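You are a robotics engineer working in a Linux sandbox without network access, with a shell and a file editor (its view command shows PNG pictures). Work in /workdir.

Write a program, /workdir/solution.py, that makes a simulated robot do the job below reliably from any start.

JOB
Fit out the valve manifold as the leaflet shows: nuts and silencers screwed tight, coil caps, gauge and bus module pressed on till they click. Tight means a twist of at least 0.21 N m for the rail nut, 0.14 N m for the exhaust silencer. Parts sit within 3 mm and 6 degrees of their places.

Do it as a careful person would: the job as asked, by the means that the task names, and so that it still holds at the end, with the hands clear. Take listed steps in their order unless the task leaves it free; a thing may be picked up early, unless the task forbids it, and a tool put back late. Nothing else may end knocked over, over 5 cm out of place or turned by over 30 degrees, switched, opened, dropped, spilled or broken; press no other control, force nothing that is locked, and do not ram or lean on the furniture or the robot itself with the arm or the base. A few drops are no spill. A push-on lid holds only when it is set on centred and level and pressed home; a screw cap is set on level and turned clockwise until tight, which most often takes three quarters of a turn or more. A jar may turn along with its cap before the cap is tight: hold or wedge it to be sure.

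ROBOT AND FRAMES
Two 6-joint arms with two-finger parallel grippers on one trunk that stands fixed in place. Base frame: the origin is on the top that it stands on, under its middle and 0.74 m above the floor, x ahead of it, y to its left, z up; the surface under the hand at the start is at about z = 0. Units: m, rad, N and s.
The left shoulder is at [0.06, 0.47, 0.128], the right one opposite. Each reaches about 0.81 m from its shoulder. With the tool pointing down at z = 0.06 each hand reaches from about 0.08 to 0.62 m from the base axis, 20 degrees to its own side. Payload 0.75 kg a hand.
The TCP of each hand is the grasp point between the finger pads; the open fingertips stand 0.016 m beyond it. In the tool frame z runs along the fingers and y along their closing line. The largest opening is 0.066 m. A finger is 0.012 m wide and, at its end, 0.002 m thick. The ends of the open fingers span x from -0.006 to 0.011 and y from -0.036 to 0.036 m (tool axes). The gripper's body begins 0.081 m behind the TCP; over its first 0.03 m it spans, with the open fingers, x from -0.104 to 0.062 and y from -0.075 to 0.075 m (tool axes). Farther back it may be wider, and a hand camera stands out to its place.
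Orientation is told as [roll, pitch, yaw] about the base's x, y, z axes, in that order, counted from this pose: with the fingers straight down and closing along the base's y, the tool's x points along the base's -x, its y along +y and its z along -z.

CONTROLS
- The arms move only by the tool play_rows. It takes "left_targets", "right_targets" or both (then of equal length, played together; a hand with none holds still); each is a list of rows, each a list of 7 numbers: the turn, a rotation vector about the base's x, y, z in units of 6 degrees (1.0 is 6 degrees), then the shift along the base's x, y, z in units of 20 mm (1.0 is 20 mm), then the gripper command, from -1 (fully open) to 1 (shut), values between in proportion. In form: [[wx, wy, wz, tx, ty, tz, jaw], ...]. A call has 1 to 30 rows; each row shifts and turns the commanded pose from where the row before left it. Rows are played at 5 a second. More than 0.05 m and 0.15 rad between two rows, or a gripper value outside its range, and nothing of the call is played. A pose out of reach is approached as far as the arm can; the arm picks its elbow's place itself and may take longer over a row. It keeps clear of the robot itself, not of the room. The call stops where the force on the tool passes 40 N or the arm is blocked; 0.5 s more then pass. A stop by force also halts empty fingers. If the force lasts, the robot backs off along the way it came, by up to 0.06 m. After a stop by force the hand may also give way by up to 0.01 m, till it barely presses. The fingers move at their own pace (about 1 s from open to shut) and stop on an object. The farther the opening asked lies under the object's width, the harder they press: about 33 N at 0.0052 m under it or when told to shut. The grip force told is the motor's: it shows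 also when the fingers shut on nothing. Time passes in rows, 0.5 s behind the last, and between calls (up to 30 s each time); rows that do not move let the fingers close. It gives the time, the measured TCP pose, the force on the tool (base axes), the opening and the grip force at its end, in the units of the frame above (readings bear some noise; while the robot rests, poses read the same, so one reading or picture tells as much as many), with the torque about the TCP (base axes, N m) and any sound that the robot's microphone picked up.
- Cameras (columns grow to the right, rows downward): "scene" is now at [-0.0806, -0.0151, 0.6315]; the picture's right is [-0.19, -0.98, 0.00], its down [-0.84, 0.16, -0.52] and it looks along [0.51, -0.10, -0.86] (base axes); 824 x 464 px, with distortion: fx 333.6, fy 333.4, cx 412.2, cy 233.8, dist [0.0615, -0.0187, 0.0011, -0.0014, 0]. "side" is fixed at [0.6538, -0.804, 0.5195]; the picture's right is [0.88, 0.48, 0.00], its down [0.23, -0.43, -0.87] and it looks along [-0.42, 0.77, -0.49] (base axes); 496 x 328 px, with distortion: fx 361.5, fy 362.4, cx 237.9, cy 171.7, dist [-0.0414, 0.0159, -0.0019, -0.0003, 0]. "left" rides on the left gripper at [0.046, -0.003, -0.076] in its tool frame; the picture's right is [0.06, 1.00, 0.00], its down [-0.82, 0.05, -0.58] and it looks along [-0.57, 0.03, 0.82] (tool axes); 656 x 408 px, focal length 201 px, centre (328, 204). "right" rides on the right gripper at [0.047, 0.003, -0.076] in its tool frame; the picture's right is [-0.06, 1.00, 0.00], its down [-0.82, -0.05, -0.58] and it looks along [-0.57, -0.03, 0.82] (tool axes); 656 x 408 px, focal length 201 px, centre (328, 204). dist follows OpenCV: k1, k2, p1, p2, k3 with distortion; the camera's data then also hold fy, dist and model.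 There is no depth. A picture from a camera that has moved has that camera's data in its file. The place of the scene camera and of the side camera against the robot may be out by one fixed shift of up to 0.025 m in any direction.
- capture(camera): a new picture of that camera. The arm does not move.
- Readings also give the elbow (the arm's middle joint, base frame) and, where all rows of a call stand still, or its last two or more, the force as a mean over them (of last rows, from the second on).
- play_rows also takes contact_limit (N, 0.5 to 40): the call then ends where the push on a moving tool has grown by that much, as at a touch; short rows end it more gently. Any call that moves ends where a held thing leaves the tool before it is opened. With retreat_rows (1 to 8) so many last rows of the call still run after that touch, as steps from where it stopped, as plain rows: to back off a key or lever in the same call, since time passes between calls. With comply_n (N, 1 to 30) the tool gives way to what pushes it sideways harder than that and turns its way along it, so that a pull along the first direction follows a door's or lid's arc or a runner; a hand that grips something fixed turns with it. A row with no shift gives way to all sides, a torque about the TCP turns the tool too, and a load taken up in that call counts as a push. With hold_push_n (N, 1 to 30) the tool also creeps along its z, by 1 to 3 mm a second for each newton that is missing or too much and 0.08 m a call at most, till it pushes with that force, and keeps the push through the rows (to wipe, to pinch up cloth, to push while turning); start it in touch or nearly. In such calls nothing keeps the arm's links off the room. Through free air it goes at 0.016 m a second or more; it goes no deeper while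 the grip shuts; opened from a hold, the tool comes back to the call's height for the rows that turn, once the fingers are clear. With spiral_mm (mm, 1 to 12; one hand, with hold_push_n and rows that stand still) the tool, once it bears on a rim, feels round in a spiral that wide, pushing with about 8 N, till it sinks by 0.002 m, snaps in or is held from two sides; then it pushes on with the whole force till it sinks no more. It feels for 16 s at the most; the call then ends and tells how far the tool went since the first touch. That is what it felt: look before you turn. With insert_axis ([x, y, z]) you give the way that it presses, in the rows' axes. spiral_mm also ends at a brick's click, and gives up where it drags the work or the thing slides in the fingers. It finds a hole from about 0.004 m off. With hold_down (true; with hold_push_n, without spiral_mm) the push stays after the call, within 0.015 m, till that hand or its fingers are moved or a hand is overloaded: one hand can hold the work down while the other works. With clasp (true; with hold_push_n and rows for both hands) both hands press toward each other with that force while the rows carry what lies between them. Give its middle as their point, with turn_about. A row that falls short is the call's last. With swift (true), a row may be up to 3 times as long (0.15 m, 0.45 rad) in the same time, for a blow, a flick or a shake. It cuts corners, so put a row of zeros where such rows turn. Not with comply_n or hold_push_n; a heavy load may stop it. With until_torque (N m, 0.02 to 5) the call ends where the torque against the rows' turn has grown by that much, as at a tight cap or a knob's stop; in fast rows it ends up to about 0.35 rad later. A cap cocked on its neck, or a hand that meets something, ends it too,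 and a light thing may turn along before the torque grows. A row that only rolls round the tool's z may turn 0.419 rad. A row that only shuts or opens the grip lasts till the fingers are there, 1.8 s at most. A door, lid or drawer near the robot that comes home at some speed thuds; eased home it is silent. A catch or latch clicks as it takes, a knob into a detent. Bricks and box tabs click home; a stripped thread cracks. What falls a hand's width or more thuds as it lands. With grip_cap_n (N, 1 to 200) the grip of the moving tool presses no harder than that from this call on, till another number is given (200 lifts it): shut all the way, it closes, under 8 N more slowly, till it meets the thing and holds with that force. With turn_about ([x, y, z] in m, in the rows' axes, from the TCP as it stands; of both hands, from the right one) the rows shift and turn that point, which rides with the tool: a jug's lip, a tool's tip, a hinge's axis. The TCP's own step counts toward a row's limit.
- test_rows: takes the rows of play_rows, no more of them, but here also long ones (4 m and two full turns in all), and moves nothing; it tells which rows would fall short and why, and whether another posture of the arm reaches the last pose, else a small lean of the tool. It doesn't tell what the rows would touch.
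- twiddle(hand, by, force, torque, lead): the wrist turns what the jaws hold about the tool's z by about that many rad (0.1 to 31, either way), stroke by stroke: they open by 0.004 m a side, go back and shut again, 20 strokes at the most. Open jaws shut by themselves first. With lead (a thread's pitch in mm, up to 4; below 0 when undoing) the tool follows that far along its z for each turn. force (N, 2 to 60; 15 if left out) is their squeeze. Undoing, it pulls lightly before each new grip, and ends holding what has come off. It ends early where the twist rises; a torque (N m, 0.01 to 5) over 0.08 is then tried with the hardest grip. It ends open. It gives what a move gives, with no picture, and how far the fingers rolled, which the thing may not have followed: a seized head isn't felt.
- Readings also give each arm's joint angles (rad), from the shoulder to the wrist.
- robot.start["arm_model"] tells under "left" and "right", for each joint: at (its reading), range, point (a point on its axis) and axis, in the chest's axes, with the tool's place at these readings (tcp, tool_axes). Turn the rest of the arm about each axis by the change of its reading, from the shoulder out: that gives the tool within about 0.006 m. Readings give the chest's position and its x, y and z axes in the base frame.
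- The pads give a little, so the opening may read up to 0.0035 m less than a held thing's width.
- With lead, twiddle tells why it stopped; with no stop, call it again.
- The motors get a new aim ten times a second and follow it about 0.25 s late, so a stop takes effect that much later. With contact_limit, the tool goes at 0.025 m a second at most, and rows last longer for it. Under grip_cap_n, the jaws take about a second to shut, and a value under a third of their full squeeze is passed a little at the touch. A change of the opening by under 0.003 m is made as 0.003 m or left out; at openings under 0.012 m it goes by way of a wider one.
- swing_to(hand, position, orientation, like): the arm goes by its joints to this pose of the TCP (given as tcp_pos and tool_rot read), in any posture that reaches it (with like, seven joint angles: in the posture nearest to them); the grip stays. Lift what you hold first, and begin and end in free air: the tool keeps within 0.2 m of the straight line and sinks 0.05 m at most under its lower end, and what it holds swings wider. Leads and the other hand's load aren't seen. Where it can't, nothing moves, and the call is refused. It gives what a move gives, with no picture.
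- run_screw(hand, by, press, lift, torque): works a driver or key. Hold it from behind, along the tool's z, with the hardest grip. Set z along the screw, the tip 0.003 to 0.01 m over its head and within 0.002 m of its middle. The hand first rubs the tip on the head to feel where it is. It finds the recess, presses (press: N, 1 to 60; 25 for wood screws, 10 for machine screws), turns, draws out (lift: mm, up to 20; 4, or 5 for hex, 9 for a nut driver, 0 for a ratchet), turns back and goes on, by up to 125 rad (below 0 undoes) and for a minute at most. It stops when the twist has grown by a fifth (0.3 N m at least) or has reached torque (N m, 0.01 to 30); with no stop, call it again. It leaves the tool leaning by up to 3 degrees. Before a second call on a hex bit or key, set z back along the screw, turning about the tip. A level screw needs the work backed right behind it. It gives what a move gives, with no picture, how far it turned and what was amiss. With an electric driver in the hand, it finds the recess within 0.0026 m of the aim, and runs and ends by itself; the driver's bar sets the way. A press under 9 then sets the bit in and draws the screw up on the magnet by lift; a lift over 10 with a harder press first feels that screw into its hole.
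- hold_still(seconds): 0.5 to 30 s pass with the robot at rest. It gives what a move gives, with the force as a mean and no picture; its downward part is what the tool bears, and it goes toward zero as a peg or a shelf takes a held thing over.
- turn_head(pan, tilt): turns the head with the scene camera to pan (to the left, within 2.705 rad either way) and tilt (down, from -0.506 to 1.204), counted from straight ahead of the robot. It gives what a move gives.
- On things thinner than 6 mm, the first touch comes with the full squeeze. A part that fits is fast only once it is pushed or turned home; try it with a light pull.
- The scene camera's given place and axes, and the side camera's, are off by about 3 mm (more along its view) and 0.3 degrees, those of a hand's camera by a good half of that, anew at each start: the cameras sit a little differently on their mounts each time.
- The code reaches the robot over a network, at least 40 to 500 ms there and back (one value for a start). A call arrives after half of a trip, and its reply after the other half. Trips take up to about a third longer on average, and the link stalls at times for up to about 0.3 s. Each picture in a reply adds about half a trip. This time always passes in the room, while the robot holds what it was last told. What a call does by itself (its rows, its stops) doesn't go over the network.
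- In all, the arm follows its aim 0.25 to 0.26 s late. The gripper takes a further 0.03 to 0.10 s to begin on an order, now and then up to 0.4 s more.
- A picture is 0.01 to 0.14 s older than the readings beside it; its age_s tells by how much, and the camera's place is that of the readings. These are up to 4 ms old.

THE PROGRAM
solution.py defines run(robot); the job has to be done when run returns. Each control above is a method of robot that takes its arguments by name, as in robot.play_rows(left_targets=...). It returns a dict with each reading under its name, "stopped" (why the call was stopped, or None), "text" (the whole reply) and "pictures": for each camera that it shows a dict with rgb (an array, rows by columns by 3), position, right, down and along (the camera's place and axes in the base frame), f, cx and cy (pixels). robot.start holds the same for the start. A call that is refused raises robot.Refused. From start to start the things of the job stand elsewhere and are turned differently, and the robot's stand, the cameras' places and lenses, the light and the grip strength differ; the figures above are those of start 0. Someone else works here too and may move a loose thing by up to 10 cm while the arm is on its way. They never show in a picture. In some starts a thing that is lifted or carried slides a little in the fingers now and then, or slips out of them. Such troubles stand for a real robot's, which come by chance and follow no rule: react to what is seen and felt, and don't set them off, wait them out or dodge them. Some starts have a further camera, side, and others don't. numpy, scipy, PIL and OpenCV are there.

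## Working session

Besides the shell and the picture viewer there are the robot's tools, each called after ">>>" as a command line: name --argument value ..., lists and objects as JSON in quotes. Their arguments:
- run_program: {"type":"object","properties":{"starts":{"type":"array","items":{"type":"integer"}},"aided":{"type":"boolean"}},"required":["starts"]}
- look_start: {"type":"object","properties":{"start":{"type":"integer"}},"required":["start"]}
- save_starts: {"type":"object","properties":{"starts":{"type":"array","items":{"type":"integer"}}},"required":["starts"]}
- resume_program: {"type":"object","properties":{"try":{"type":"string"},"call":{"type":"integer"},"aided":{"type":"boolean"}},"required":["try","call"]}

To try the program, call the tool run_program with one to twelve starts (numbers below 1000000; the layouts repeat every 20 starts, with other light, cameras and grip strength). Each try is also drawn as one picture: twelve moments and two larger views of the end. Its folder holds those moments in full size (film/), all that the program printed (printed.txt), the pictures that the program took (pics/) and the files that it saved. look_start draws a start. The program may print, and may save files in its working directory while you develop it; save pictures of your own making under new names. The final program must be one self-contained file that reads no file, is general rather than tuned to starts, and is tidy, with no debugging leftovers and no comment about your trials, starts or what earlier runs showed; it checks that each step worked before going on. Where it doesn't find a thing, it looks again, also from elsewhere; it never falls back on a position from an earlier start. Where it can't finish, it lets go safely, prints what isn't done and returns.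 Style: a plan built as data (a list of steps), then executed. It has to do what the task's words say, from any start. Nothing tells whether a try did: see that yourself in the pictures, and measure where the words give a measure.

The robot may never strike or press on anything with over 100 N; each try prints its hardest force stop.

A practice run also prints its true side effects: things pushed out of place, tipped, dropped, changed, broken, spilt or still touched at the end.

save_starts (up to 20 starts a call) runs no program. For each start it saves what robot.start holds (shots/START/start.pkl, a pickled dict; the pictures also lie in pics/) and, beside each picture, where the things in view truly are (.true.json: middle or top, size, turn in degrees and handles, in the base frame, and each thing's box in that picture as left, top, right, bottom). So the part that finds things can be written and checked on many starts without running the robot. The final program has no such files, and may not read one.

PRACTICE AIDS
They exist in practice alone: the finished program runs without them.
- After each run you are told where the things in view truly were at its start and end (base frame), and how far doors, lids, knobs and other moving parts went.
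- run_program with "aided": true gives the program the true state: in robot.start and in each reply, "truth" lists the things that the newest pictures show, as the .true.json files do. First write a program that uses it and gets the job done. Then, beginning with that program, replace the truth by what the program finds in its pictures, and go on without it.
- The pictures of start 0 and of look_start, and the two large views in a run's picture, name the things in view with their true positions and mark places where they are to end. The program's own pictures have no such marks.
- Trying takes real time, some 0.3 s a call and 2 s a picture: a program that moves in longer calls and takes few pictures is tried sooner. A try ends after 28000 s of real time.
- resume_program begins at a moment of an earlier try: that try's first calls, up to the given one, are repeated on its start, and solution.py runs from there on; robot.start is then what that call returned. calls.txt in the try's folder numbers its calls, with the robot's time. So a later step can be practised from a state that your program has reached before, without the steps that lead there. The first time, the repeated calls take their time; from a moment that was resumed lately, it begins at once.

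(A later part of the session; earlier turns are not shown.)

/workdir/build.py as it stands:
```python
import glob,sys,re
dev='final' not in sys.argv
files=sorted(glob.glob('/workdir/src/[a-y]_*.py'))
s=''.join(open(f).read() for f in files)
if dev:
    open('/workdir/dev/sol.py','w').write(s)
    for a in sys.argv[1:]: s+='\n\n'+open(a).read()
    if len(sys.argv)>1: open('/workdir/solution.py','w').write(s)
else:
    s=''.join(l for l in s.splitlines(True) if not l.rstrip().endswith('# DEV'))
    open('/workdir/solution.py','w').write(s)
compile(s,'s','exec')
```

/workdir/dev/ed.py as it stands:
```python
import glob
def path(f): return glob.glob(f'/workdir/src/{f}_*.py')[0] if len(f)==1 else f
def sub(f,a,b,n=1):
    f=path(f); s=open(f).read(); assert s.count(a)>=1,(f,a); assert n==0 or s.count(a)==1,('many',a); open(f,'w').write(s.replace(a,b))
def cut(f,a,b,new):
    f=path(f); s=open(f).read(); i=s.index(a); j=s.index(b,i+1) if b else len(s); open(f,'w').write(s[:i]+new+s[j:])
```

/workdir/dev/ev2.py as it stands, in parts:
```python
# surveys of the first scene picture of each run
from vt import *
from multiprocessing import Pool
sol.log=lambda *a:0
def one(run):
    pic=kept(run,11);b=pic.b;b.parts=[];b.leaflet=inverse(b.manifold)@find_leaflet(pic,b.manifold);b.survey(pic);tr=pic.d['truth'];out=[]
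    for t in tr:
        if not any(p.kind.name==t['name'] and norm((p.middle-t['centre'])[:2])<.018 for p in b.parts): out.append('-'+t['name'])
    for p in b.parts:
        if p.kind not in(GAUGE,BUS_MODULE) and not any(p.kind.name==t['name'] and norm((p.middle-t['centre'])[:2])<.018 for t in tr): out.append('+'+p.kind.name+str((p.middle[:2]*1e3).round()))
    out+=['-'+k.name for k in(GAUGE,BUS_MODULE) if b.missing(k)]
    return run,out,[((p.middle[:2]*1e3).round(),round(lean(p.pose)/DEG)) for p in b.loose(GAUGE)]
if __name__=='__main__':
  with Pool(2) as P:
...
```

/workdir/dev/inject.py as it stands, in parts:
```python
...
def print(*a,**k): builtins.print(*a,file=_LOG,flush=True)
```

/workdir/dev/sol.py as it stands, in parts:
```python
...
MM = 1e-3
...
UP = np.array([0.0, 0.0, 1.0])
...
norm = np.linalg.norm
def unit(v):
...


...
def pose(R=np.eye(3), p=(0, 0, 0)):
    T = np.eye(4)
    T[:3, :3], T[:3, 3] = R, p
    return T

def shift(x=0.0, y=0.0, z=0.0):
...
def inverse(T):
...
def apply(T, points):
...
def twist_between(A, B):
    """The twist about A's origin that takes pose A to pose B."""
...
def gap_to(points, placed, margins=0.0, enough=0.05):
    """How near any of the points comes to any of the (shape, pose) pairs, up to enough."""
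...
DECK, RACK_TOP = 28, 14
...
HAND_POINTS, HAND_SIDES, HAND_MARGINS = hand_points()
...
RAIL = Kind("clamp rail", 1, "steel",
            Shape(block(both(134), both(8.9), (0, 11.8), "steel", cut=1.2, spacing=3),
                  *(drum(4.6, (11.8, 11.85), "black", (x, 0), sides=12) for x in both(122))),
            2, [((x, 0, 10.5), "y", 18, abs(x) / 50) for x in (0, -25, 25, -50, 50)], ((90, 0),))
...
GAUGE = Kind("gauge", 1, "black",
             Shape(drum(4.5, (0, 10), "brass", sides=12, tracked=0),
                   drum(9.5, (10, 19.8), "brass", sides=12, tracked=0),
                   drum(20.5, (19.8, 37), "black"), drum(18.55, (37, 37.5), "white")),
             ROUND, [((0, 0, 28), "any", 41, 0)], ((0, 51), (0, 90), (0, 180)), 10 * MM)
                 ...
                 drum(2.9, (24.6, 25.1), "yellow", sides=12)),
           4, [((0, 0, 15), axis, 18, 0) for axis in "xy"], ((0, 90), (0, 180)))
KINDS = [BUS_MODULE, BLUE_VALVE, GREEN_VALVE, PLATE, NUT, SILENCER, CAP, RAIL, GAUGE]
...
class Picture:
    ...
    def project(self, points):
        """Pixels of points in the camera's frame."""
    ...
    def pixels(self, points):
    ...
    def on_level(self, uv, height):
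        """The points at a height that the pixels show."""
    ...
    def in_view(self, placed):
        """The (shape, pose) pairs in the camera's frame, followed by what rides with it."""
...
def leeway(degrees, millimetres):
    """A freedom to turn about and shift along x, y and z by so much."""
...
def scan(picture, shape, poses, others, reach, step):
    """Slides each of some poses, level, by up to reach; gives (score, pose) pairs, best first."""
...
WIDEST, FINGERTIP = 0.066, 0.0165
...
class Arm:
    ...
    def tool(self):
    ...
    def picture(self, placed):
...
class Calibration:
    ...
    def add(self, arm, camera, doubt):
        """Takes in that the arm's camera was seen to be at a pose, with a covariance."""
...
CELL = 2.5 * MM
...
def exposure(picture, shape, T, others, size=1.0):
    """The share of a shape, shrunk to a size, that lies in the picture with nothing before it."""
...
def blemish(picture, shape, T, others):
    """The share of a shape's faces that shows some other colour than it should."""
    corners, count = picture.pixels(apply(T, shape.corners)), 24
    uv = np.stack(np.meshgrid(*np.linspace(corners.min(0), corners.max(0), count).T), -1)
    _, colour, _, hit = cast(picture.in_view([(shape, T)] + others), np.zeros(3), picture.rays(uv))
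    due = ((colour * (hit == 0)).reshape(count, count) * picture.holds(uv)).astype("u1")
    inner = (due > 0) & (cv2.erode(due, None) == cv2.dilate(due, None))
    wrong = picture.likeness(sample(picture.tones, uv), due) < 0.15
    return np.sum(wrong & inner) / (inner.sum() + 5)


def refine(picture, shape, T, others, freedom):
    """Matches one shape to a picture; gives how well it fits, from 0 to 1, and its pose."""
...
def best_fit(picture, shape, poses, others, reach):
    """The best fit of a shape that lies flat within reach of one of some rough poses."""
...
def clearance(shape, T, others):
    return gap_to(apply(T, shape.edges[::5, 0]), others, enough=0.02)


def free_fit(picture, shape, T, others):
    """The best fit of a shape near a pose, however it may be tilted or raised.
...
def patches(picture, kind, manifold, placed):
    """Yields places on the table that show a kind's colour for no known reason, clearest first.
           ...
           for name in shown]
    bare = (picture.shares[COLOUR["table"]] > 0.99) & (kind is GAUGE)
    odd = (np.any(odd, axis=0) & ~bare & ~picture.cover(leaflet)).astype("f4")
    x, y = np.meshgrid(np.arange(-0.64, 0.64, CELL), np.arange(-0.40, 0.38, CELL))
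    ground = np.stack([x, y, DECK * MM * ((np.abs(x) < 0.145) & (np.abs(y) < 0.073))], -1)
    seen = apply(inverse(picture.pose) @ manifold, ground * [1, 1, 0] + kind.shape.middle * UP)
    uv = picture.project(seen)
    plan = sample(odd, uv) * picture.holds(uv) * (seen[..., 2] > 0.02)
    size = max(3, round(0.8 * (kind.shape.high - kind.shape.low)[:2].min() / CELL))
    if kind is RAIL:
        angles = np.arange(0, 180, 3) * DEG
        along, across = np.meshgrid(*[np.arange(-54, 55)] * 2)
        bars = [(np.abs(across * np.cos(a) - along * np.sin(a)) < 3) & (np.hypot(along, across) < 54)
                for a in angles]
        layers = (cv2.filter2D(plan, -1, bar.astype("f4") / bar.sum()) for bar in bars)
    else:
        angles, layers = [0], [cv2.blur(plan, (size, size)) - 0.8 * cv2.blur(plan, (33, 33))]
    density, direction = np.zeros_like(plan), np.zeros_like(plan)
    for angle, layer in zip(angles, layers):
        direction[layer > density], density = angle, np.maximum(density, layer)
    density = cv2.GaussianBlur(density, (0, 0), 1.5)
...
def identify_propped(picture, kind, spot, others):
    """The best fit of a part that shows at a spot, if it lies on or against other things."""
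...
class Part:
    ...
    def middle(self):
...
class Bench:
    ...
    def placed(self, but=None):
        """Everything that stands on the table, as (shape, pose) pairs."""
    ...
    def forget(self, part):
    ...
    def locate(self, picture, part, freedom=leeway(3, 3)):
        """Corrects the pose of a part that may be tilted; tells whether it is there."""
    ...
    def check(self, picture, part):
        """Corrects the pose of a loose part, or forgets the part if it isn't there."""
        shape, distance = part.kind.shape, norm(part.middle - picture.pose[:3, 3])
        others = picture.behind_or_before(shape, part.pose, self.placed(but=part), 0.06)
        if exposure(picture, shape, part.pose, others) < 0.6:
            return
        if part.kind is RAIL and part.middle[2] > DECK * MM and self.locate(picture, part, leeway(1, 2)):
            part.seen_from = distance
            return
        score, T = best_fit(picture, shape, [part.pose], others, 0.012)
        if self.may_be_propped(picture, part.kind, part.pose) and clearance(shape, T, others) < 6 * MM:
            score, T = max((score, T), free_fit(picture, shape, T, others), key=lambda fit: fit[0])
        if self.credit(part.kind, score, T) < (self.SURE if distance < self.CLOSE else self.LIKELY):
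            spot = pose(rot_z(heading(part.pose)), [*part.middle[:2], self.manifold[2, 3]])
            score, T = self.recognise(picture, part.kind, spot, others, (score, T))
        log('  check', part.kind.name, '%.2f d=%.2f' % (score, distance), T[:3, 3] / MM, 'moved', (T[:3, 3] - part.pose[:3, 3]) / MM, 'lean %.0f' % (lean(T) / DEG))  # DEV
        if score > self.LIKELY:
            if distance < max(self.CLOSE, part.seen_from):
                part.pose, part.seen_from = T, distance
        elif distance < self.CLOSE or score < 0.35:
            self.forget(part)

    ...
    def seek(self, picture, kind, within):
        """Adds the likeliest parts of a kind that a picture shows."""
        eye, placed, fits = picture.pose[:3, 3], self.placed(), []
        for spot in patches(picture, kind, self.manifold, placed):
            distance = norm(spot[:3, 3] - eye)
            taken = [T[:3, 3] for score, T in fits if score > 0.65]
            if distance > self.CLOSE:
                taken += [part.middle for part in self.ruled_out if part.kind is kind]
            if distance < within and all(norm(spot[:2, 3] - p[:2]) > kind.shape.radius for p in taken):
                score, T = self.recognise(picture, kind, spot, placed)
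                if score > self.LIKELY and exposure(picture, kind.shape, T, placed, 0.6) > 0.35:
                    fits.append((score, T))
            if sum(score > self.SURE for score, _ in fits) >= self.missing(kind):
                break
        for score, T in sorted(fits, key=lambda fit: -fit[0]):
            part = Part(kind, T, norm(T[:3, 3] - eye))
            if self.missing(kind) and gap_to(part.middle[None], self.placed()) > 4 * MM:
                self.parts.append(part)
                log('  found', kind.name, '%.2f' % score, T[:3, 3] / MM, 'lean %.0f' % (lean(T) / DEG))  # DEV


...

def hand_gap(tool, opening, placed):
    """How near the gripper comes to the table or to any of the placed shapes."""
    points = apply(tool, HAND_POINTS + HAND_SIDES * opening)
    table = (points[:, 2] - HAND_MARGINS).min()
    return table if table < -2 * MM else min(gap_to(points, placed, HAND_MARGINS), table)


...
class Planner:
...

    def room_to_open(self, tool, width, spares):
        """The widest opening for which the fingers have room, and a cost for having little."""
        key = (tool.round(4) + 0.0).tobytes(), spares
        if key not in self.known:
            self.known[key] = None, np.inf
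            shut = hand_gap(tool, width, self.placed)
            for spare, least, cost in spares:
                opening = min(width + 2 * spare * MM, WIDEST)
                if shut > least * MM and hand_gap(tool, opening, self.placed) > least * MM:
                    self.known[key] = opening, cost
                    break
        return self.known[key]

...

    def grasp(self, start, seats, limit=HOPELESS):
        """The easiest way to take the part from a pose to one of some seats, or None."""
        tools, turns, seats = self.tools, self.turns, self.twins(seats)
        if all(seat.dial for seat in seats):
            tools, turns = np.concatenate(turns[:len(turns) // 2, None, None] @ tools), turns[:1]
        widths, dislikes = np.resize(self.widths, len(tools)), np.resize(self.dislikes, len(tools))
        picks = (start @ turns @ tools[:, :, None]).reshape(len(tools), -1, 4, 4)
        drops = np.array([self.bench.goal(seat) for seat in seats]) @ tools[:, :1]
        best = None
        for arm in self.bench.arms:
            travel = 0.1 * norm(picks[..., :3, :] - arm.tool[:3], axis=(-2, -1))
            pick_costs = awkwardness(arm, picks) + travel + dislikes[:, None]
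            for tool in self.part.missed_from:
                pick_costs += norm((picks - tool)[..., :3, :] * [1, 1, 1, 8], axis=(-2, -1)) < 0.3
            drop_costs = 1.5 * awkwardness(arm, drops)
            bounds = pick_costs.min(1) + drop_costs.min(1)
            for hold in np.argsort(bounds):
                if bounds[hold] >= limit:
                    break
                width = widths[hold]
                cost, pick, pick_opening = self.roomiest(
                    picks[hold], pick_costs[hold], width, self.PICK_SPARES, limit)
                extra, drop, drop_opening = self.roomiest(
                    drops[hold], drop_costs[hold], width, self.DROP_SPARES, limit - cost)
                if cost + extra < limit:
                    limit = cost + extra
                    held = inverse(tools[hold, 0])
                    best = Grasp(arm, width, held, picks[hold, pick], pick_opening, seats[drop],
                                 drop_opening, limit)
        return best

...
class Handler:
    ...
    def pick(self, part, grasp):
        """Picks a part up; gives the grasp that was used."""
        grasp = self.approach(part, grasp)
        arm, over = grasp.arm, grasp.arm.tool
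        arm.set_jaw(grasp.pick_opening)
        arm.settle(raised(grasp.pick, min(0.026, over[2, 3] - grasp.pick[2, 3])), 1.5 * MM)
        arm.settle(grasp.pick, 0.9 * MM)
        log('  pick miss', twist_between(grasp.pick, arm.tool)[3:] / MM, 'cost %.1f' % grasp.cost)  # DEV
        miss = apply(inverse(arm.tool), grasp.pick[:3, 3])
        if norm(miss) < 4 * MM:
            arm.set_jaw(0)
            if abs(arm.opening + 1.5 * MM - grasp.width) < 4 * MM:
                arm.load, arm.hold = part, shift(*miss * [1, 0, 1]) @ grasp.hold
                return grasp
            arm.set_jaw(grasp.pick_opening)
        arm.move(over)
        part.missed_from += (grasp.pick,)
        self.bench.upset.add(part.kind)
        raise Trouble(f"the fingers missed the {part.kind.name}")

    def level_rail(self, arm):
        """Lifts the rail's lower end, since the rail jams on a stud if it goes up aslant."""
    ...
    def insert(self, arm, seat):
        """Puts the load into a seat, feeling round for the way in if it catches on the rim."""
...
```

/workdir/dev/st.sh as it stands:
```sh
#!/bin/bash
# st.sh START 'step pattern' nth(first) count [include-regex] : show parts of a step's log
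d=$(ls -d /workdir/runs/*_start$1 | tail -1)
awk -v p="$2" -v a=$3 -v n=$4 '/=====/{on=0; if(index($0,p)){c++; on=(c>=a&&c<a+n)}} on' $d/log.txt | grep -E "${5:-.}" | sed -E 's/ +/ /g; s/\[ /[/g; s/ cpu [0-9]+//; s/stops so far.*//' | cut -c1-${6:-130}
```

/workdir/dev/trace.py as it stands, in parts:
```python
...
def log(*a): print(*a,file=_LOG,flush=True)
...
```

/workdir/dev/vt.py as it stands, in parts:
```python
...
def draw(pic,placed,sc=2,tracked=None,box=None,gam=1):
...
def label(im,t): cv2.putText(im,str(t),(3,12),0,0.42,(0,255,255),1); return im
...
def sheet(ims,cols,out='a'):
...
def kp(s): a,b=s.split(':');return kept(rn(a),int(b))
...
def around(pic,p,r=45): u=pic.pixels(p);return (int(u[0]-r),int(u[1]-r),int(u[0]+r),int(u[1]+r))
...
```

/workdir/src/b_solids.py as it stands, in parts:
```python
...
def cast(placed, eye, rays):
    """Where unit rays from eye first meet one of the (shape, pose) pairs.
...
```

```bash
cd /workdir && cat > dev/tr.sh <<'EOF'
#!/bin/bash
# tr.sh RUN : compact trouble summary per start
for d in /workdir/runs/$1*; do echo "-- ${d##*_}: $(awk '/^[0-9]+\.[0-9] /{t=$1} /^TROUBLE/{s=$0; sub(/TROUBLE (the )?/,"",s); printf "%s@%d|", s, t} END{printf " end %d", t}' $d/log.txt | sed -E 's/slipped out of the fingers/SLIP/g; s/was found that can be gripped/found/g; s/ is not where it was/ gone/g; s/fingers missed the/missed/g; s/(clamp|coil|exhaust|blanking) //g; s/ module//g; s/ has shifted too far in the fingers/ shifted/g') $(tail -1 $d/printed.txt 2>/dev/null | cut -c1-60)"; done
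EOF
chmod +x dev/tr.sh; dev/tr.sh 025; dev/st.sh 147 'set on clamp rail' 2 6 'found|rail on|check clamp|TROUBLE|choose|lowered|locate clamp|confirm|sight|stopped' 150 | head -50
```

```text
-- start141: rail SLIP@399|bus SLIP@1303|bus can't be gripped as planned@1333|gauge SLIP@1447|gauge gone@1641|gauge can't be gripped as planned@1846|gauge can't be made out@1889|gauge can't be gripped as planned@1919|no gauge found@1919|no gauge found@2124| end 2128 
-- start143: plate gone@243|rail SLIP@421|bus SLIP@1443|cap SLIP@1676|cap SLIP@1792|cap gone@1848|cap can't be gripped as planned@2022|cap can't be gripped as planned@2042|cap can't be gripped as planned@2167|cap can't be turned the right way@2362|cap can't be gripped as planned@2476|cap can't be gripped as planned@2638|cap can't be turned the right way@2833| end 2838 
-- start144: rail SLIP@461|no rail found@521|no rail found@593|bus SLIP@1640|missed bus@1709|bus can't be gripped as planned@1762|bus can't be gripped as planned@1820|bus shifted@1843|gauge shifted@1989|gauge SLIP@2037|gauge shifted@2113|cap SLIP@2253|missed cap@2341|missed cap@2373|missed cap@2411|missed cap@2432|cap can't be made out@2472|cap can't be gripped as planned@2477| end 2489 
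-- start147: blue valve gone@77|rail SLIP@367|rail gone@452|rail gone@529|rail gone@602|rail gone@676|rail gone@748|rail gone@820| end 829 
 locate clamp rail 0.24 r[1.3 0. 0.1] t[0. 1.2 1.7] ([0.371, 0.012, 0.04], -92.0, 2, [0.028, 0.052])
 rail on manifold 0.69
 found on deck [366.3 15.2 32.3] lean 6 ([0.371, 0.012, 0.04], -92.0, 2, [0.028, 0.052])
 choose left cost 1.3 the studs [366.3 15.2 32.3] slant 4
 locate clamp rail 0.26 r[3.3 -1.4 -0.2] t[1.1 0.4 -0.9] ([0.371, 0.012, 0.04], -92.0, 2, [0.028, 0.052])
 check clamp rail 0.42 d=0.14 [387.3 -79.5 8.4] moved [20.9 -94.7 -23.9] lean 93
TROUBLE the clamp rail is not where it was
 rail on manifold 0.66
 found on deck [366.3 15.2 32.1] lean 6 ([0.371, 0.012, 0.04], -92.0, 2, [0.028, 0.052])
 choose left cost 1.3 the studs [366.3 15.2 32.1] slant 4
 locate clamp rail 0.42 r[2.9 -1.2 -0.2] t[1.4 0.1 -0.7] ([0.371, 0.012, 0.04], -92.0, 2, [0.028, 0.052])
 check clamp rail 0.41 d=0.14 [366.4 14.1 31.7] moved [0.1 -1.2 -0.4] lean 3
TROUBLE the clamp rail is not where it was
 rail on manifold 0.56
 found on deck [366.2 15.3 32.4] lean 6 ([0.371, 0.012, 0.04], -92.0, 2, [0.028, 0.052])
 choose left cost 1.3 the studs [366.2 15.3 32.4] slant 4
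 locate clamp rail 0.32 r[3.3 -1.6 -0.4] t[-1.3 0.1 0.1] ([0.371, 0.012, 0.04], -92.0, 2, [0.028, 0.052])
 check clamp rail 0.43 d=0.14 [384.2 -86.6 8.4] moved [17.9 -101.9 -24. ] lean 93
TROUBLE the clamp rail is not where it was
 rail on manifold 0.62
 found on deck [366.3 16.2 32.5] lean 6 ([0.371, 0.012, 0.04], -92.0, 2, [0.028, 0.052])
 choose left cost 1.3 the studs [366.3 16.2 32.5] slant 4
 locate clamp rail 0.25 r[2.5 -0.5 -0.1] t[1.5 0.1 -0.6] ([0.371, 0.012, 0.04], -92.0, 2, [0.028, 0.052])
 check clamp rail 0.36 d=0.14 [377.1 -87.4 8.3] moved [10.9 -103.7 -24.2] lean 91
TROUBLE the clamp rail is not where it was
 rail on manifold 0.60
 found on deck [366.3 16.2 32.5] lean 6 ([0.371, 0.012, 0.04], -92.0, 2, [0.028, 0.052])
 choose left cost 1.3 the studs [366.3 16.2 32.5] slant 4
 locate clamp rail 0.25 r[2.9 -0.7 -0.1] t[2.3 0.3 -1.3] ([0.371, 0.012, 0.04], -92.0, 2, [0.028, 0.052])
 check clamp rail 0.39 d=0.15 [388.1 -73.6 8.5] moved [21.9 -89.8 -23.9] lean 93
TROUBLE the clamp rail is not where it was
 rail on manifold 0.60
 found on deck [366.2 15.2 32.4] lean 6 ([0.371, 0.012, 0.04], -92.0, 2, [0.028, 0.052])
 choose left cost 1.3 the studs [366.2 15.2 32.4] slant 4
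 locate clamp rail 0.44 r[2.7 -1.3 -0.4] t[-0.5 0.1 -0.8] ([0.371, 0.012, 0.04], -92.0, 2, [0.028, 0.052])
 check clamp rail 0.45 d=0.14 [366.4 17.8 32.3] moved [0.2 2.6 -0.1] lean 2
TROUBLE the clamp rail is not where it was
```

```bash
cd /workdir && f() { dev/st.sh $1 "$2" $3 $4 "found|check $5|TROUBLE|choose|lowered|locate $5|confirm|stopped|pic [0-9]" 130 | sed -E 's/ moved \[[^]]*\]//; s/ r\[.*t\[[^]]*\]//; s/([0-9])\.[0-9]?([] ])/\1\2/g; s/(coil cap|gauge|bus module) //; s/ None//' | awk '/pic [0-9]/{p=$2; next} /check.*d=0\.[3-9]/{next} {print p, $0}'; }; declare -f f > dev/f.sh; f 141 'press on gauge' 2 6 gauge | head -40; f 144 'press on coil cap' 2 6 coil | head -40
```

```text
163  locate 0.27
171  found 0.86 [477 -22 31] lean 107
172  check 0.19 d=0.17 [433 -18 -0] lean 0
182  found 0.73 [335 -125 41 ] lean 107
183  choose right cost 11 the rack [335 -125 41 ] slant 61
184  check 0.46 d=0.12 [392 -66 2] lean 51
184 TROUBLE the is not where it was
185  found 0.84 [440 50 21] lean 96
186  check 0.30 d=0.17 [408 21 1] lean 48
198  found 0.83 [447 39 21] lean 98
199  check 0.42 d=0.17 [382 21 3] lean 55
206  found 0.70 [285 195 15] lean 64
207  check 0.62 d=0.17 [297 194 16] lean 65
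207  choose left cost 5 the port [297 194 16] slant 26
209  check 0.73 d=0.17 [308 184 20] lean 93
209 TROUBLE the can't be gripped as planned
209  choose left cost 5 the table [308 184 20] slant 4
210  check 0.63 d=0.14 [322 189 19] lean 89
211  check 0.80 d=0.14 [320 186 24] lean 80
212  check 0.57 d=0.13 [332 194 25] lean 79
213  check 0.55 d=0.13 [324 191 19 ] lean 88
214  check 0.64 d=0.13 [327 190 18] lean 88
214 TROUBLE the can't be made out
214  choose left cost 4 the table [327 190 18] slant 2
215  check 0.64 d=0.14 [346 186 23] lean 102
216  check 0.61 d=0.13 [383 149 36] lean 178
216 TROUBLE the can't be gripped as planned
216 press on (the gauge port): no gauge was found that can be gripped
216 TROUBLE no was found that can be gripped
224  found 0.86 [470 -155 43] lean 136
225  check 0.31 d=0.17 [432 -186 19] lean 91
241 press on (the gauge port): no gauge was found that can be gripped
241 TROUBLE no was found that can be gripped
223  locate 0.17 ([0.343, 0.068, 0.063], -129.0, 123, [0.046, 0.08])
224  found 0.75 [356 68 66] lean 107
224  choose left cost 13 the table [356 68 66] slant 18
225  check 0.77 d=0.14 [334 65 67] lean 121
226  check 0.83 d=0.13 [359 71 81] lean 132
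227  check 0.92 d=0.14 [334 65 66 ] lean 120
228  check 0.92 d=0.14 [334 65 66 ] lean 120
228 2341 l n1 [353 70 95] F [0 0 -1] Mz -0.04 op 22.6/0 stopped in row 1 (left hand): the held thing left the tool; the com
228 TROUBLE the fingers missed the coil cap
228  choose left cost 15 the table [334 65 66 ] slant 19
229  check 0.78 d=0.13 [337 64 70] lean 121
229 TROUBLE the fingers missed the coil cap
229  choose left cost 9 the table [337 64 70] slant 8
230  check 0.83 d=0.14 [335 63 67] lean 114
231  check 0.93 d=0.14 [335 62 65] lean 112
231 2407 l n1 [361 75 83] F [4 -2 3] Mz -0.07 op 0.0/26 stopped in row 1 (left hand): the held thing left the tool; the com
231 TROUBLE the fingers missed the coil cap
231  choose left cost 15 the table [335 62 65] slant 16
232  check 0.93 d=0.14 [336 62 63] lean 114
232 2429 l n0 [356 74 77 ] F [3 -2 0] Mz 0.06 op 23.4/0 stopped (left hand): the held thing left the tool; the commanded pos
232 TROUBLE the fingers missed the coil cap
232  choose left cost 16 the table [336 62 63] slant 27
233  check 0.81 d=0.13 [363 78 85 ] lean 127
234  check 0.75 d=0.14 [335 66 74] lean 101
235  check 0.86 d=0.13 [336 66 70 ] lean 120
236  check 0.87 d=0.13 [357 69 56] lean 63
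237  check 0.88 d=0.14 [357 69 56] lean 67
237 TROUBLE the can't be made out
237  choose left cost 10 the table [357 69 56] slant 19
238  check 0.77 d=0.14 [335 63 69] lean 100
238 TROUBLE the can't be gripped as planned
```

```bash
cd /workdir/dev && cat > /tmp/t.py <<'EOF'
import sys;sys.path.insert(0,'/workdir/dev')
from vt import *
ims=[]
for a in ('141:164','141:165'):
    pic=kp(a);ims.append(label(cv2.resize(draw(pic,[],1,gam=.8),(560,330),interpolation=cv2.INTER_AREA),a))
top=np.hstack(ims);ims=[]
for a,q in (('144:227',(.343,.068,.063)),('144:231',(.343,.068,.063)),('144:233',(.343,.068,.063)),('141:211',(.32,.186,.02)),('141:185',(.44,.05,.02)),('141:171',(.477,-.022,.03)),('141:224',(.47,-.155,.03))):
    pic=kp(a);q=np.array(q);r=int(201*.05/norm(q-pic.pose[:3,3]));ims.append(label(cv2.resize(draw(pic,[],80/r,box=around(pic,q,r),gam=.8),(160,160)),a))
cv2.imwrite('/workdir/v/a.png',np.vstack([top,np.hstack(ims)]))
EOF
OMP_NUM_THREADS=1 python /tmp/t.py
```

```text
(no output)
```

View /workdir/v/a.png

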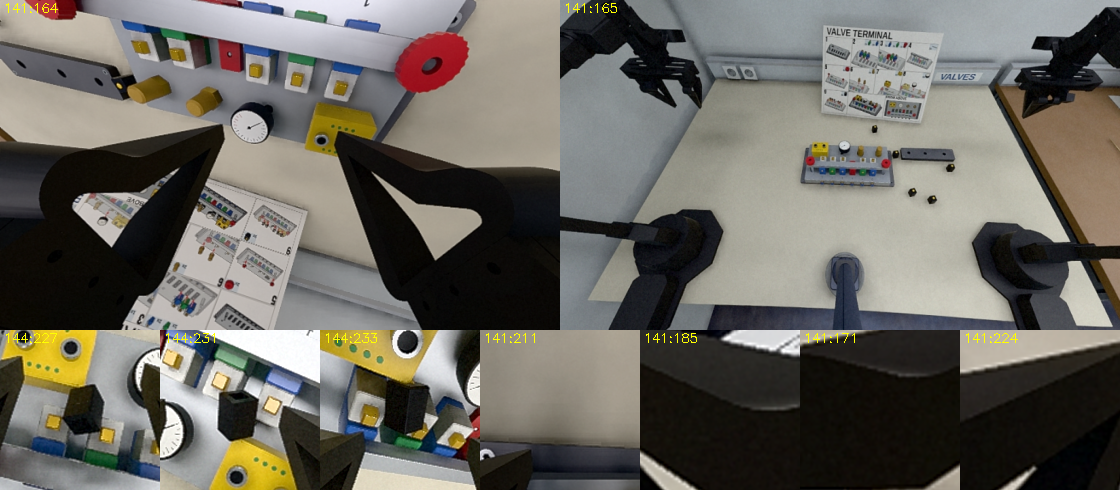

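```bash
cd /workdir && source dev/f.sh; f 143 'press on coil cap (coil 5)' 2 5 coil | grep -vE "check 0.[89].*lean [01]$" | head -60
```

```text
  choose right cost 3 the table [503 -104 23] slant 16
190  check 0.97 d=0.14 [490 -103 8 ] lean 91
190 TROUBLE the can't be gripped as planned
190  choose right cost 7 the table [490 -103 8 ] slant 14
191  check 0.92 d=0.14 [491 -102 6] lean 90
192  check 0.94 d=0.15 [515 -105 10 ] lean 97
196  locate 0.96 ([0.439, -0.439, 0.009], -45.0, 90, [0.0, 0.018])
196  choose right cost 12 the table [430 -448 5] slant 1
197  check 0.97 d=0.15 [430 -448 5] lean 91
201  locate 0.97 ([0.44, -0.438, 0.009], -45.0, 90, [0.0, 0.018])
201  choose right cost 12 the table [432 -447 5] slant 1
202  check 0.97 d=0.15 [432 -447 5] lean 91
206  locate 0.97 ([0.439, -0.439, 0.009], -45.0, 90, [0.0, 0.018])
206  choose right cost 12 coil 5 [431 -448 5] slant 38
207  check 0.94 d=0.16 [431 -448 6] lean 93
207 TROUBLE the can't be gripped as planned
207  choose right cost 7 the table [431 -448 6] slant 3
208  check 0.97 d=0.15 [431 -448 6 ] lean 91
212  locate 0.97 ([0.44, -0.439, 0.009], -45.0, 90, [0.0, 0.018])
212  choose right cost 12 the table [431 -448 5] slant 0
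213  check 0.97 d=0.15 [432 -448 5] lean 91
217  locate 0.97 ([0.44, -0.439, 0.009], -45.0, 90, [0.0, 0.018])
217  choose right cost 12 the table [431 -448 5] slant 1
218  check 0.97 d=0.15 [431 -448 5] lean 91
222  locate 0.97 ([0.439, -0.439, 0.009], -45.0, 90, [0.0, 0.018])
222  choose right cost 12 the table [431 -448 4] slant 0
223  check 0.97 d=0.15 [431 -448 5] lean 91
227  locate 0.97 ([0.44, -0.438, 0.009], -45.0, 90, [0.0, 0.018])
227  choose right cost 12 the table [431 -448 5] slant 1
228  check 0.97 d=0.15 [432 -447 5] lean 91
232  locate 0.97 ([0.439, -0.439, 0.009], -45.0, 90, [0.0, 0.018])
232  choose right cost 12 the table [431 -448 5] slant 1
233  check 0.97 d=0.15 [431 -448 5] lean 91
237  locate 0.97 ([0.438, -0.439, 0.009], -45.0, 90, [0.0, 0.018])
237 TROUBLE the can't be turned the right way
237  choose right cost 12 the table [430 -449 5] slant 1
238  check 0.97 d=0.15 [430 -449 5] lean 91
242  locate 0.97 ([0.439, -0.439, 0.009], -45.0, 90, [0.0, 0.018])
242  choose right cost 12 the table [431 -448 5] slant 1
243  check 0.97 d=0.15 [431 -448 5] lean 91
247  locate 0.97 ([0.439, -0.439, 0.009], -45.0, 90, [0.0, 0.018])
247  choose right cost 12 the table [431 -449 4] slant 1
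248  check 0.97 d=0.16 [431 -449 5] lean 92
252  locate 0.97 ([0.44, -0.439, 0.009], -45.0, 90, [0.0, 0.018])
252  choose right cost 12 coil 5 [431 -448 5] slant 39
253  check 0.95 d=0.16 [431 -448 7 ] lean 93
254  check 0.96 d=0.13 [430 -449 6] lean 93
254 TROUBLE the can't be gripped as planned
254  choose right cost 8 the table [430 -449 6] slant 3
255  check 0.95 d=0.15 [431 -448 7] lean 93
256  check 0.97 d=0.15 [431 -448 6] lean 91
260  locate 0.97 ([0.439, -0.44, 0.009], 135.0, 90, [0.0, 0.018])
260  choose right cost 12 the table [448 -431 4] slant 0
261  check 0.97 d=0.15 [447 -432 5 ] lean 91
265  locate 0.97 ([0.44, -0.44, 0.009], -180.0, 90, [0.0, 0.018])
265  choose right cost 12 the table [440 -428 5] slant 1
266  check 0.97 d=0.15 [440 -428 5] lean 91
270  locate 0.97 ([0.439, -0.44, 0.009], -135.0, 90, [0.0, 0.018])
270  choose right cost 12 the table [431 -432 5] slant 1
271  check 0.97 d=0.15 [430 -432 5] lean 91
```

```bash
cd /workdir && cat > /tmp/e1.py <<'EOF'
import sys; sys.path.insert(0,'/workdir/dev')
from ed import *
sub('h','def hand_gap(tool, opening, placed):','def hand_gap(tool, opening, placed, floor=0.0):')
sub('h','table = (points[:, 2] - HAND_MARGINS).min()','table = (points[:, 2] - HAND_MARGINS).min() - floor')
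cut('h','    def room_to_open','    def grasp(','''    def room_to_open(self, tool, width, spares, floor=0.0):
        """The widest opening for which the fingers have room, and a cost for having little."""
        key = (tool.round(4) + 0.0).tobytes(), spares
        if key not in self.known:
            self.known[key] = None, np.inf
            shut = hand_gap(tool, width, self.placed, floor)
            for spare, least, cost in spares:
                opening = min(width + 2 * spare * MM, WIDEST)
                if shut > least * MM and hand_gap(tool, opening, self.placed, floor) > least * MM:
                    self.known[key] = opening, cost
                    break
        return self.known[key]

    def roomiest(self, tools, costs, limit, *needs):
        """The cost, index and opening of the cheapest of some tool poses, counting their room."""
        best = np.inf, None, None
        for k in np.argsort(costs):
            if costs[k] >= min(limit, best[0]):
                break
            opening, extra = self.room_to_open(tools[k], *needs)
            if costs[k] + extra < best[0]:
                best = costs[k] + extra, k, opening
        return best

''')
sub('h','picks[hold], pick_costs[hold], width, self.PICK_SPARES, limit)','picks[hold], pick_costs[hold], limit, width, self.PICK_SPARES, floor)')
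sub('h','drops[hold], drop_costs[hold], width, self.DROP_SPARES, limit - cost)','drops[hold], drop_costs[hold], limit - cost, width, self.DROP_SPARES)')
sub('h','''        best = None
        for arm in self.bench.arms:''','''        best, floor = None, min(apply(start, self.kind.shape.corners)[:, 2].min(), 0)
        for arm in self.bench.arms:''')
sub('c','''[((0, 0, 15), axis, 18, 0) for axis in "xy"]''','''[((0, 0, 15), "y", 18, 0), ((3, 0, 15), "y", 18, 2)]''')
sub('g','''        if part.kind is RAIL and part.middle[2] > DECK * MM and self.locate(picture, part, leeway(1, 2)):
            part.seen_from = distance
''','''        if part.kind is RAIL and part.middle[2] > DECK * MM:
            self.locate(picture, part, leeway(1, 2))
            part.seen_from = min(part.seen_from, distance)
''')
sub('g','''        """Corrects the pose of a loose part, or forgets the part if it isn't there."""''','''        """Corrects the pose of a loose part, or forgets the part if it isn't there.

        The rail shows too faintly on the manifold for one picture to rule it out.
        """''')
sub('i','''        self.bench.upset.add(part.kind)
        raise''','''        self.bench.upset.add(part.kind)
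        if part.kind is RAIL:
            self.bench.forget(part)
        raise''')
sub('f','''    size = max(3, round(0.8 * (kind.shape.high - kind.shape.low)[:2].min() / CELL))
''','''    size = max(3, round(0.8 * (kind.shape.high - kind.shape.low)[:2].min() / CELL))
    if kind is GAUGE:
        rims = (cv2.blur(plan, (2, 2)) > 0.4).astype("f4")
        plan = np.maximum(plan, 0.7 * cv2.morphologyEx(rims, cv2.MORPH_CLOSE, np.ones((21, 21))))
''')
sub('f','''    """The share of a shape's faces that shows some other colour than it should."""''','''    """The greatest share of one of a shape's colours that isn't there in the picture."""''')
sub('f','''    return np.sum(wrong & inner) / (inner.sum() + 5)
''','''    return max(np.bincount(due[inner], wrong[inner], 1) / (np.bincount(due[inner], None, 1) + 30))
''')
EOF
python /tmp/e1.py && python build.py; cd dev; OMP_NUM_THREADS=1 python t58.py;  OMP_NUM_THREADS=1 python t48.py gauge 141:{164,165,171,182,185,198,206,224} 114:275 | grep -v "^  found" | cut -c1-150; OMP_NUM_THREADS=1 python ev2.py 020 021 | cut -c5-90 | sed 's/array//' | paste - - 
```

```text
bus module 23 [0.01 0.01 0.02 0.03] score [0.75 0.76 0.86]
blue valve 58 [0.   0.   0.   0.03] score [0.77 0.79 0.91]
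green valve 42 [0. 0. 0. 0.] score [0.77 0.8  0.9 ]
blanking plate 19 [0. 0. 0. 0.] score [0.79 0.86 0.93]
rail nut 47 [0. 0. 0. 0.] score [0.78 0.83 0.9 ]
exhaust silencer 37 [0. 0. 0. 0.] score [0.83 0.84 0.94]
coil cap 111 [0. 0. 0. 0.] score [0.74 0.83 0.94]
clamp rail 14 [0. 0. 0. 0.] score [0.8  0.84 0.93]
gauge 14 [0. 0. 0. 0.] score [0.84 0.85 0.94]
141:164 19.4s [] []
141:165 0.1s [] []
141:171 13.3s [] [array([427.74,  33.59,  19.38])]
141:182 4.0s [] [array([ 316.14, -139.26,   51.2 ])]
141:185 25.8s [] [array([419.61,  51.2 ,  19.45])]
141:198 3.0s [] [array([465.44, -31.71,  20.69])]
141:206 3.9s [] [array([288.37, 176.01,  20.4 ])]
141:224 9.1s [] [array([475.39, -92.87,  14.43])]
114:275 2.5s [] [array([379.85,  41.21,  42.7 ])]
start20 [] [(([ 545., -325.]), 0)]	start21 [] [(([ 485., -304.]), 0)]
start22 [] [(([ 205., -323.]), 0)]	start23 [] [(([ 453., -132.]), 0)]
start24 ['-clamp rail', '+clamp rail[438. -48.]'] [(([ 344., -262.]), 94)]	start26 [] [(([153., -65.]), 0)]
start28 [] [(([ 547., -427.]), 0)]	start51 [] [(([ 349., -276.]), 53)]
start27 [] [(([ 347., -466.]), 0)]	start29 [] [(([ 143., -330.]), 0)]
start30 [] [(([ 290., -472.]), 0)]	start33 [] [(([ 286., -478.]), 0)]
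start34 [] [(([ 279., -325.]), 0)]	start36 [] [(([ 326., -362.]), 0)]
start37 [] [(([ 135., -356.]), 0)]	start39 [] [(([ 357., -394.]), 0)]
start55 [] [(([  60., -248.]), 0)]	start81 [] [(([ 485., -304.]), 0)]
start92 [] [(([ 247., -199.]), 0)]	start98 [] [(([ 461., -342.]), 0)]
```

```bash
cd /workdir/dev && cat > t61.py <<'EOF'
from vt import *
ims=[];sol.log=lambda *a:0
for n in (164,171,182,185,198,206,224):
    pic=kp('141:%d'%n);b=pic.b;b.parts=[p for p in b.parts if p.kind is not GAUGE];pl=b.placed();k=len(b.parts)
    if n==164:
        print([pic.pixels(s[:3,3]+UP*.019).round() for s in patches(pic,GAUGE,b.manifold,pl)])
        q=pic.on_level([293,152],.0655)[0];s,T=best_fit(pic,GAUGE.shape,[shift(*q-UP*.0375)],pl,.01);print(s,T[:3,3],free_fit(pic,GAUGE.shape,T,pl)[0]);q=pic.on_level([293,152],.019)[0];print(identify_propped(pic,GAUGE,shift(*q*[1,1,0]),pl)[0])
    else:
        b.seek(pic,GAUGE,.345)
        if len(b.parts)==k: continue
        T=b.parts[-1].pose
    q=apply(T,GAUGE.shape.middle);rr=int(201*.06/norm(q-pic.pose[:3,3]));ims.append(label(cv2.resize(draw(pic,[(GAUGE.shape,T)]+pl,80/rr,tracked=[0],box=around(pic,q,rr),gam=.7),(160,160)),'%d e%.2f'%(n,exposure(pic,GAUGE.shape,T,pl,.6))))
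sheet(ims,7)
EOF
OMP_NUM_THREADS=1 python t61.py
```

```text
[array([198.,  59.]), array([294., 165.]), array([305., 148.]), array([231.,  66.]), array([275., 157.]), array([270., 137.]), array([257., 154.]), array([  2., 172.]), array([290., 131.])]
0.9113401996543498 [0.38 0.02 0.03] 0.4108338300759219
0.43006134847308164
```

View /workdir/v/a.png

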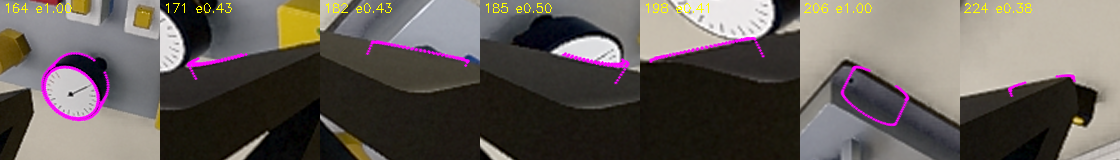

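```bash
cd /workdir/dev && sed -n '/^def cast/,$p' ../src/b_solids.py; cat > /tmp/t.py <<'EOF'
import sys;sys.path.insert(0,'/workdir/dev')
from vt import *
sol.log=lambda *a:0
pic=kp('141:164');b=pic.b;pl=b.placed();q=pic.on_level([293,152],.0655)[0];s,T=best_fit(pic,GAUGE.shape,[shift(*q-UP*.0375)],pl,.01)
print(clearance(GAUGE.shape,T,pl),[round(scan(pic,GAUGE.shape,[T],pl,r,st)[0][0],2) for r,st in((.016,.004),(.006,.003),(.003,.0015))])
s,U=free_fit(pic,GAUGE.shape,T,pl);print(s,twist_between(T,U)*np.repeat([57,1000],3),clearance(GAUGE.shape,U,pl),refine(pic,GAUGE.shape,U,pl,leeway(8,5))[0])
pic=kp('141:198');b=pic.b;b.parts=[p for p in b.parts if p.kind is not GAUGE];pl=b.placed();b.seek(pic,GAUGE,.345);T=b.parts[-1].pose;sh=GAUGE.shape
P=apply(inverse(pic.pose)@T,sh.middle+.6*(sh.edges[::4,0]-sh.middle));r=cast(pic.in_view(pl+[(sh,T)]),np.zeros(3),unit(P));print(len(pl),Counter(r[3]),pic.project(P).min(0),pic.project(P).max(0))
EOF
OMP_NUM_THREADS=1 python /tmp/t.py
```

```text
def cast(placed, eye, rays):
    """Where unit rays from eye first meet one of the (shape, pose) pairs.

    Gives each ray's range, colour, face normal and index into placed (-1 for none).
    """
    normals, gaps, middles = [], [], []
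    for shape, T in placed:
        normals.append(shape.planes[:, :, :3] @ T[:3, :3].T)
        gaps.append(shape.planes[:, :, 3] + normals[-1] @ (eye - T[:3, 3]))
        middles.append(apply(T, shape.middles) - eye)
    normals, gaps, middles = (np.concatenate(a).astype("f4") for a in (normals, gaps, middles))
    radii = np.concatenate([shape.radii for shape, _ in placed])
    colours = np.concatenate([shape.colours for shape, _ in placed])
    owners = np.concatenate([[k] * len(shape.radii) for k, (shape, _) in enumerate(placed)])
    rays = rays.astype("f4")
    tangent = (middles ** 2).sum(1) - radii ** 2
    ray, solid = np.nonzero(rays @ middles.T > np.where(tangent > 0, np.abs(tangent) ** 0.5, -9))
    slope = (normals[solid] @ rays[ray, :, None])[:, :, 0]
    reach = -gaps[solid] / np.where(slope == 0, 1e-12, slope)
    entries = np.where(slope < 0, reach, -np.inf)
    face = entries.argmax(1)
    entry = entries[np.arange(len(face)), face]
    hits = np.flatnonzero((entry > 0) & (entry < np.where(slope >= 0, reach, np.inf).min(1)))
    hits = hits[np.argsort(-entry[hits])]
    ranges, normal = np.full(len(rays), np.inf), np.tile(UP, (len(rays), 1))
    colour, owner = np.full(len(rays), COLOUR["table"]), np.full(len(rays), -1)
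    ranges[ray[hits]] = entry[hits]
    normal[ray[hits]] = normals[solid[hits], face[hits]]
    colour[ray[hits]] = colours[solid[hits]]
    owner[ray[hits]] = owners[solid[hits]]
    return ranges, colour, normal, owner
0.02 [np.float64(0.92), np.float64(0.93), np.float64(0.75)]
0.4108338300759219 [ 0.47  0.93  0.41 -0.94  0.51  0.61] 0.02 0.9273294668736605
21 Counter({np.int64(22): 82, np.int64(21): 56}) [118.9  181.36] [150.41 196.32]
```

```bash
cd /workdir && cat > /tmp/e1.py <<'EOF'
import sys; sys.path.insert(0,'/workdir/dev')
from ed import *
sub('f','gap_to(apply(T, shape.edges[::5, 0]), others, enough=0.02)','gap_to(apply(T, np.r_[shape.edges[::5, 0], shape.corners[::3]]), others, enough=0.02)')
sub('g','placed, 0.6) > 0.35','placed, 0.2) > 0.7')
EOF
python /tmp/e1.py && python build.py; cd dev; OMP_NUM_THREADS=1 python t48.py gauge 141:{164,165,171,182,185,198,206,224} 114:275 | grep -v "^  found" | cut -c1-150; cd ..; source dev/f.sh; f 144 'press on bus' 2 5 bus | head -30; f 144 'press on gauge' 1 5 gauge | head -30; dev/st.sh 144 'press on gauge' 1 5 'needle|hover'; for s in 141 143 144; do dev/st.sh $s 'set on clamp rail' 1 9 'sight|lowered|found on|rail on' 200 | sed -E 's/sight \[[^]]*\]/sight/'; done
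```

```text
141:164 5.5s [] [array([382.34,  15.51,  47.67])]
141:165 0.1s [] []
141:171 10.2s [] [array([381.48,  17.15,  46.56])]
141:182 4.0s [] []
141:185 24.6s [] []
141:198 8.9s [] [array([383.15,  16.81,  47.12])]
141:206 3.4s [] [array([285.49, 179.99,  25.7 ])]
141:224 5.5s [] [array([383.91,  16.67,  46.73])]
114:275 2.5s [] [array([379.81,  41.21,  42.76])]
149  locate 0.09
151  found 0.82 [515 200 43] lean 177
152  check 0.75 d=0.17 [520 205 43] lean 168
152  choose left cost 9 the table [520 205 43] slant 32
153  check 0.95 d=0.14 [524 207 42] lean 158
154  check 0.95 d=0.14 [525 210 42] lean 152
154 TROUBLE the fingers missed the bus module
154  choose left cost 7 the table [525 210 42] slant 32
155  check 0.90 d=0.12 [527 211 21] lean 91
156  check 0.70 d=0.14 [527 212 19] lean 85
160  locate 0.64
160  choose left cost 4 the table [369 245 22] slant 59
161  check 0.81 d=0.11 [393 269 21] lean 92
161 TROUBLE the can't be gripped as planned
161  choose left cost 4 the table [393 269 21] slant 2
162  check 0.87 d=0.14 [395 271 23] lean 92
166  locate 0.74
166  choose left cost 5 the table [366 250 10 ] slant 40
167  check 0.78 d=0.15 [361 249 23] lean 96
168  check 0.63 d=0.11 [379 265 43] lean 178
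168 TROUBLE the can't be gripped as planned
168  choose left cost 7 the table [379 265 43] slant 58
169  check 0.62 d=0.11 [379 264 42] lean 177
170 TROUBLE the has shifted too far in the fingers
174  locate 0.76
174  choose left cost 6 the table [139 84 17] slant 39
175  check 0.91 d=0.14 [141 105 -0] lean 0
176  check 0.93 d=0.13 [140 104 -0] lean 1
180  locate 0.94
180  choose left cost 0 the connector [139 100 -1 ] slant 1
  choose right cost 5 the rack [362 -262 21] slant 44
186  check 0.92 d=0.13 [362 -261 21] lean 91
187  check 0.91 d=0.13 [361 -260 21 ] lean 91
190 TROUBLE the has shifted too far in the fingers
194  locate 0.90
194  choose left cost 2 the port [140 22 2] slant 16
195  check 0.98 d=0.14 [140 24 3] lean 52
195 TROUBLE the slipped out of the fingers
196  locate 0.08
197  found 0.92 [494 7 4] lean 50
198  check 0.80 d=0.17 [493 6 3] lean 50
198  choose right cost 5 the port [493 6 3] slant 21
199  check 0.96 d=0.14 [494 7 1] lean 51
203  lowered False
206 TROUBLE the has shifted too far in the fingers
210  lowered True
211  locate 0.84
212  locate 0.12
212  choose right cost 1 the port [400 -229 3] slant 15
213  check 0.89 d=0.14 [399 -229 4] lean 1
217  lowered False
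221  lowered True
221  confirm the port True
 hover r[-0.4 0. 0.1] t[1. -4.1 2.2] slant 5
 needle r[0. 0. 0.] t[0. 0. 0.]
 needle r[0. 0. 0.] t[0. 0. 0.]
 needle r[0. 0. 0.] t[0. 0. 0.]
 hover r[-0.1 0.3 -0. ] t[-0.6 0.4 11.8] slant 38
 needle r[0. 0. 0.] t[0. 0. 0.]
 needle r[0. 0. 0.] t[0. 0. 0.]
 needle r[-0. 0. 159.] t[0. 0. 0.]
 hover r[0.2 0.2 -0.1] t[-0.1 0.3 10.3] slant 41
 needle r[0. 0. 1.] t[0. 0. 0.]
 needle r[0. 0. 0.] t[0. 0. 0.]
 needle r[0. 0. 0.] t[0. 0. 0.]
 hover r[0.1 0.1 0.1] t[-0.3 -0. 11.1] slant 15
 needle r[-0. 0. 1.] t[0. 0. 0.]
 needle r[-0. 0. -1.] t[0. 0. 0.]
 needle r[-0. 0. 1.] t[0. 0. 0.]
 hover r[0.1 -0.1 0.1] t[0.1 0.1 8.2] slant 15
 rail on manifold 0.86
 found on deck [352.8 0.2 28. ] lean 6 ([0.353, -0.002, 0.034], -89.0, 0, [0.028, 0.04])
 sight r[0. -0.3 0. ] t[-1.5 -0.2 0.2] ([0.303, -0.001, 0.097], -90.0, 3, [0.089, 0.104]) [302.8 1.5 90.7]
 lowered clamp rail False r[-0. -0.2 -0.1] t[0.6 -0.2 23.2] ([0.302, 0.0, 0.085], -90.0, 2, [0.077, 0.092])
 sight r[0. 0. -0.2] t[-0.6 -0.4 0.1] ([0.302, 0.0, 0.097], -90.0, 1, [0.091, 0.103]) [301.8 1.2 91.3]
 lowered clamp rail True r[-0.2 0.2 0.2] t[-0.6 0. 0.9] ([0.302, 0.001, 0.068], -90.0, 0, [0.062, 0.074])
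 rail on manifold 0.71
 found on deck [268.8 3.2 61.7] lean 6 ([0.265, 0.002, 0.068], -90.0, 0, [0.062, 0.074])
 sight r[0.2 0.6 0.2] t[-0.4 -0.1 0.6] ([0.252, 0.0, 0.098], -90.0, 0, [0.091, 0.104]) [255. 0.3 92.1]
 lowered clamp rail True r[-0. 0. 0.1] t[0.1 -0.1 1.6] ([0.252, 0.0, 0.068], -90.0, 0, [0.062, 0.074])
 rail on manifold 0.85
 found on deck [367.9 -16.5 41. ] lean 124 ([0.36, -0.014, 0.034], -86.0, 180, [0.028, 0.04])
 rail on manifold 0.86
 found on deck [367.7 -16.5 39.4] lean 130 ([0.36, -0.014, 0.034], -86.0, 180, [0.028, 0.04])
 rail on manifold 0.82
 found on deck [364.9 -16.6 28.5] lean 17 ([0.36, -0.014, 0.034], -86.0, 180, [0.028, 0.04])
 sight r[0. 0.2 -0.5] t[-0.1 0.6 0.5] ([0.304, 0.0, 0.097], 90.0, 179, [0.088, 0.105]) [305.4 -1.8 91.5]
 lowered clamp rail True r[0.2 -0.3 -0. ] t[-0.2 -0.5 0. ] ([0.302, -0.001, 0.068], 90.0, 180, [0.062, 0.074])
```

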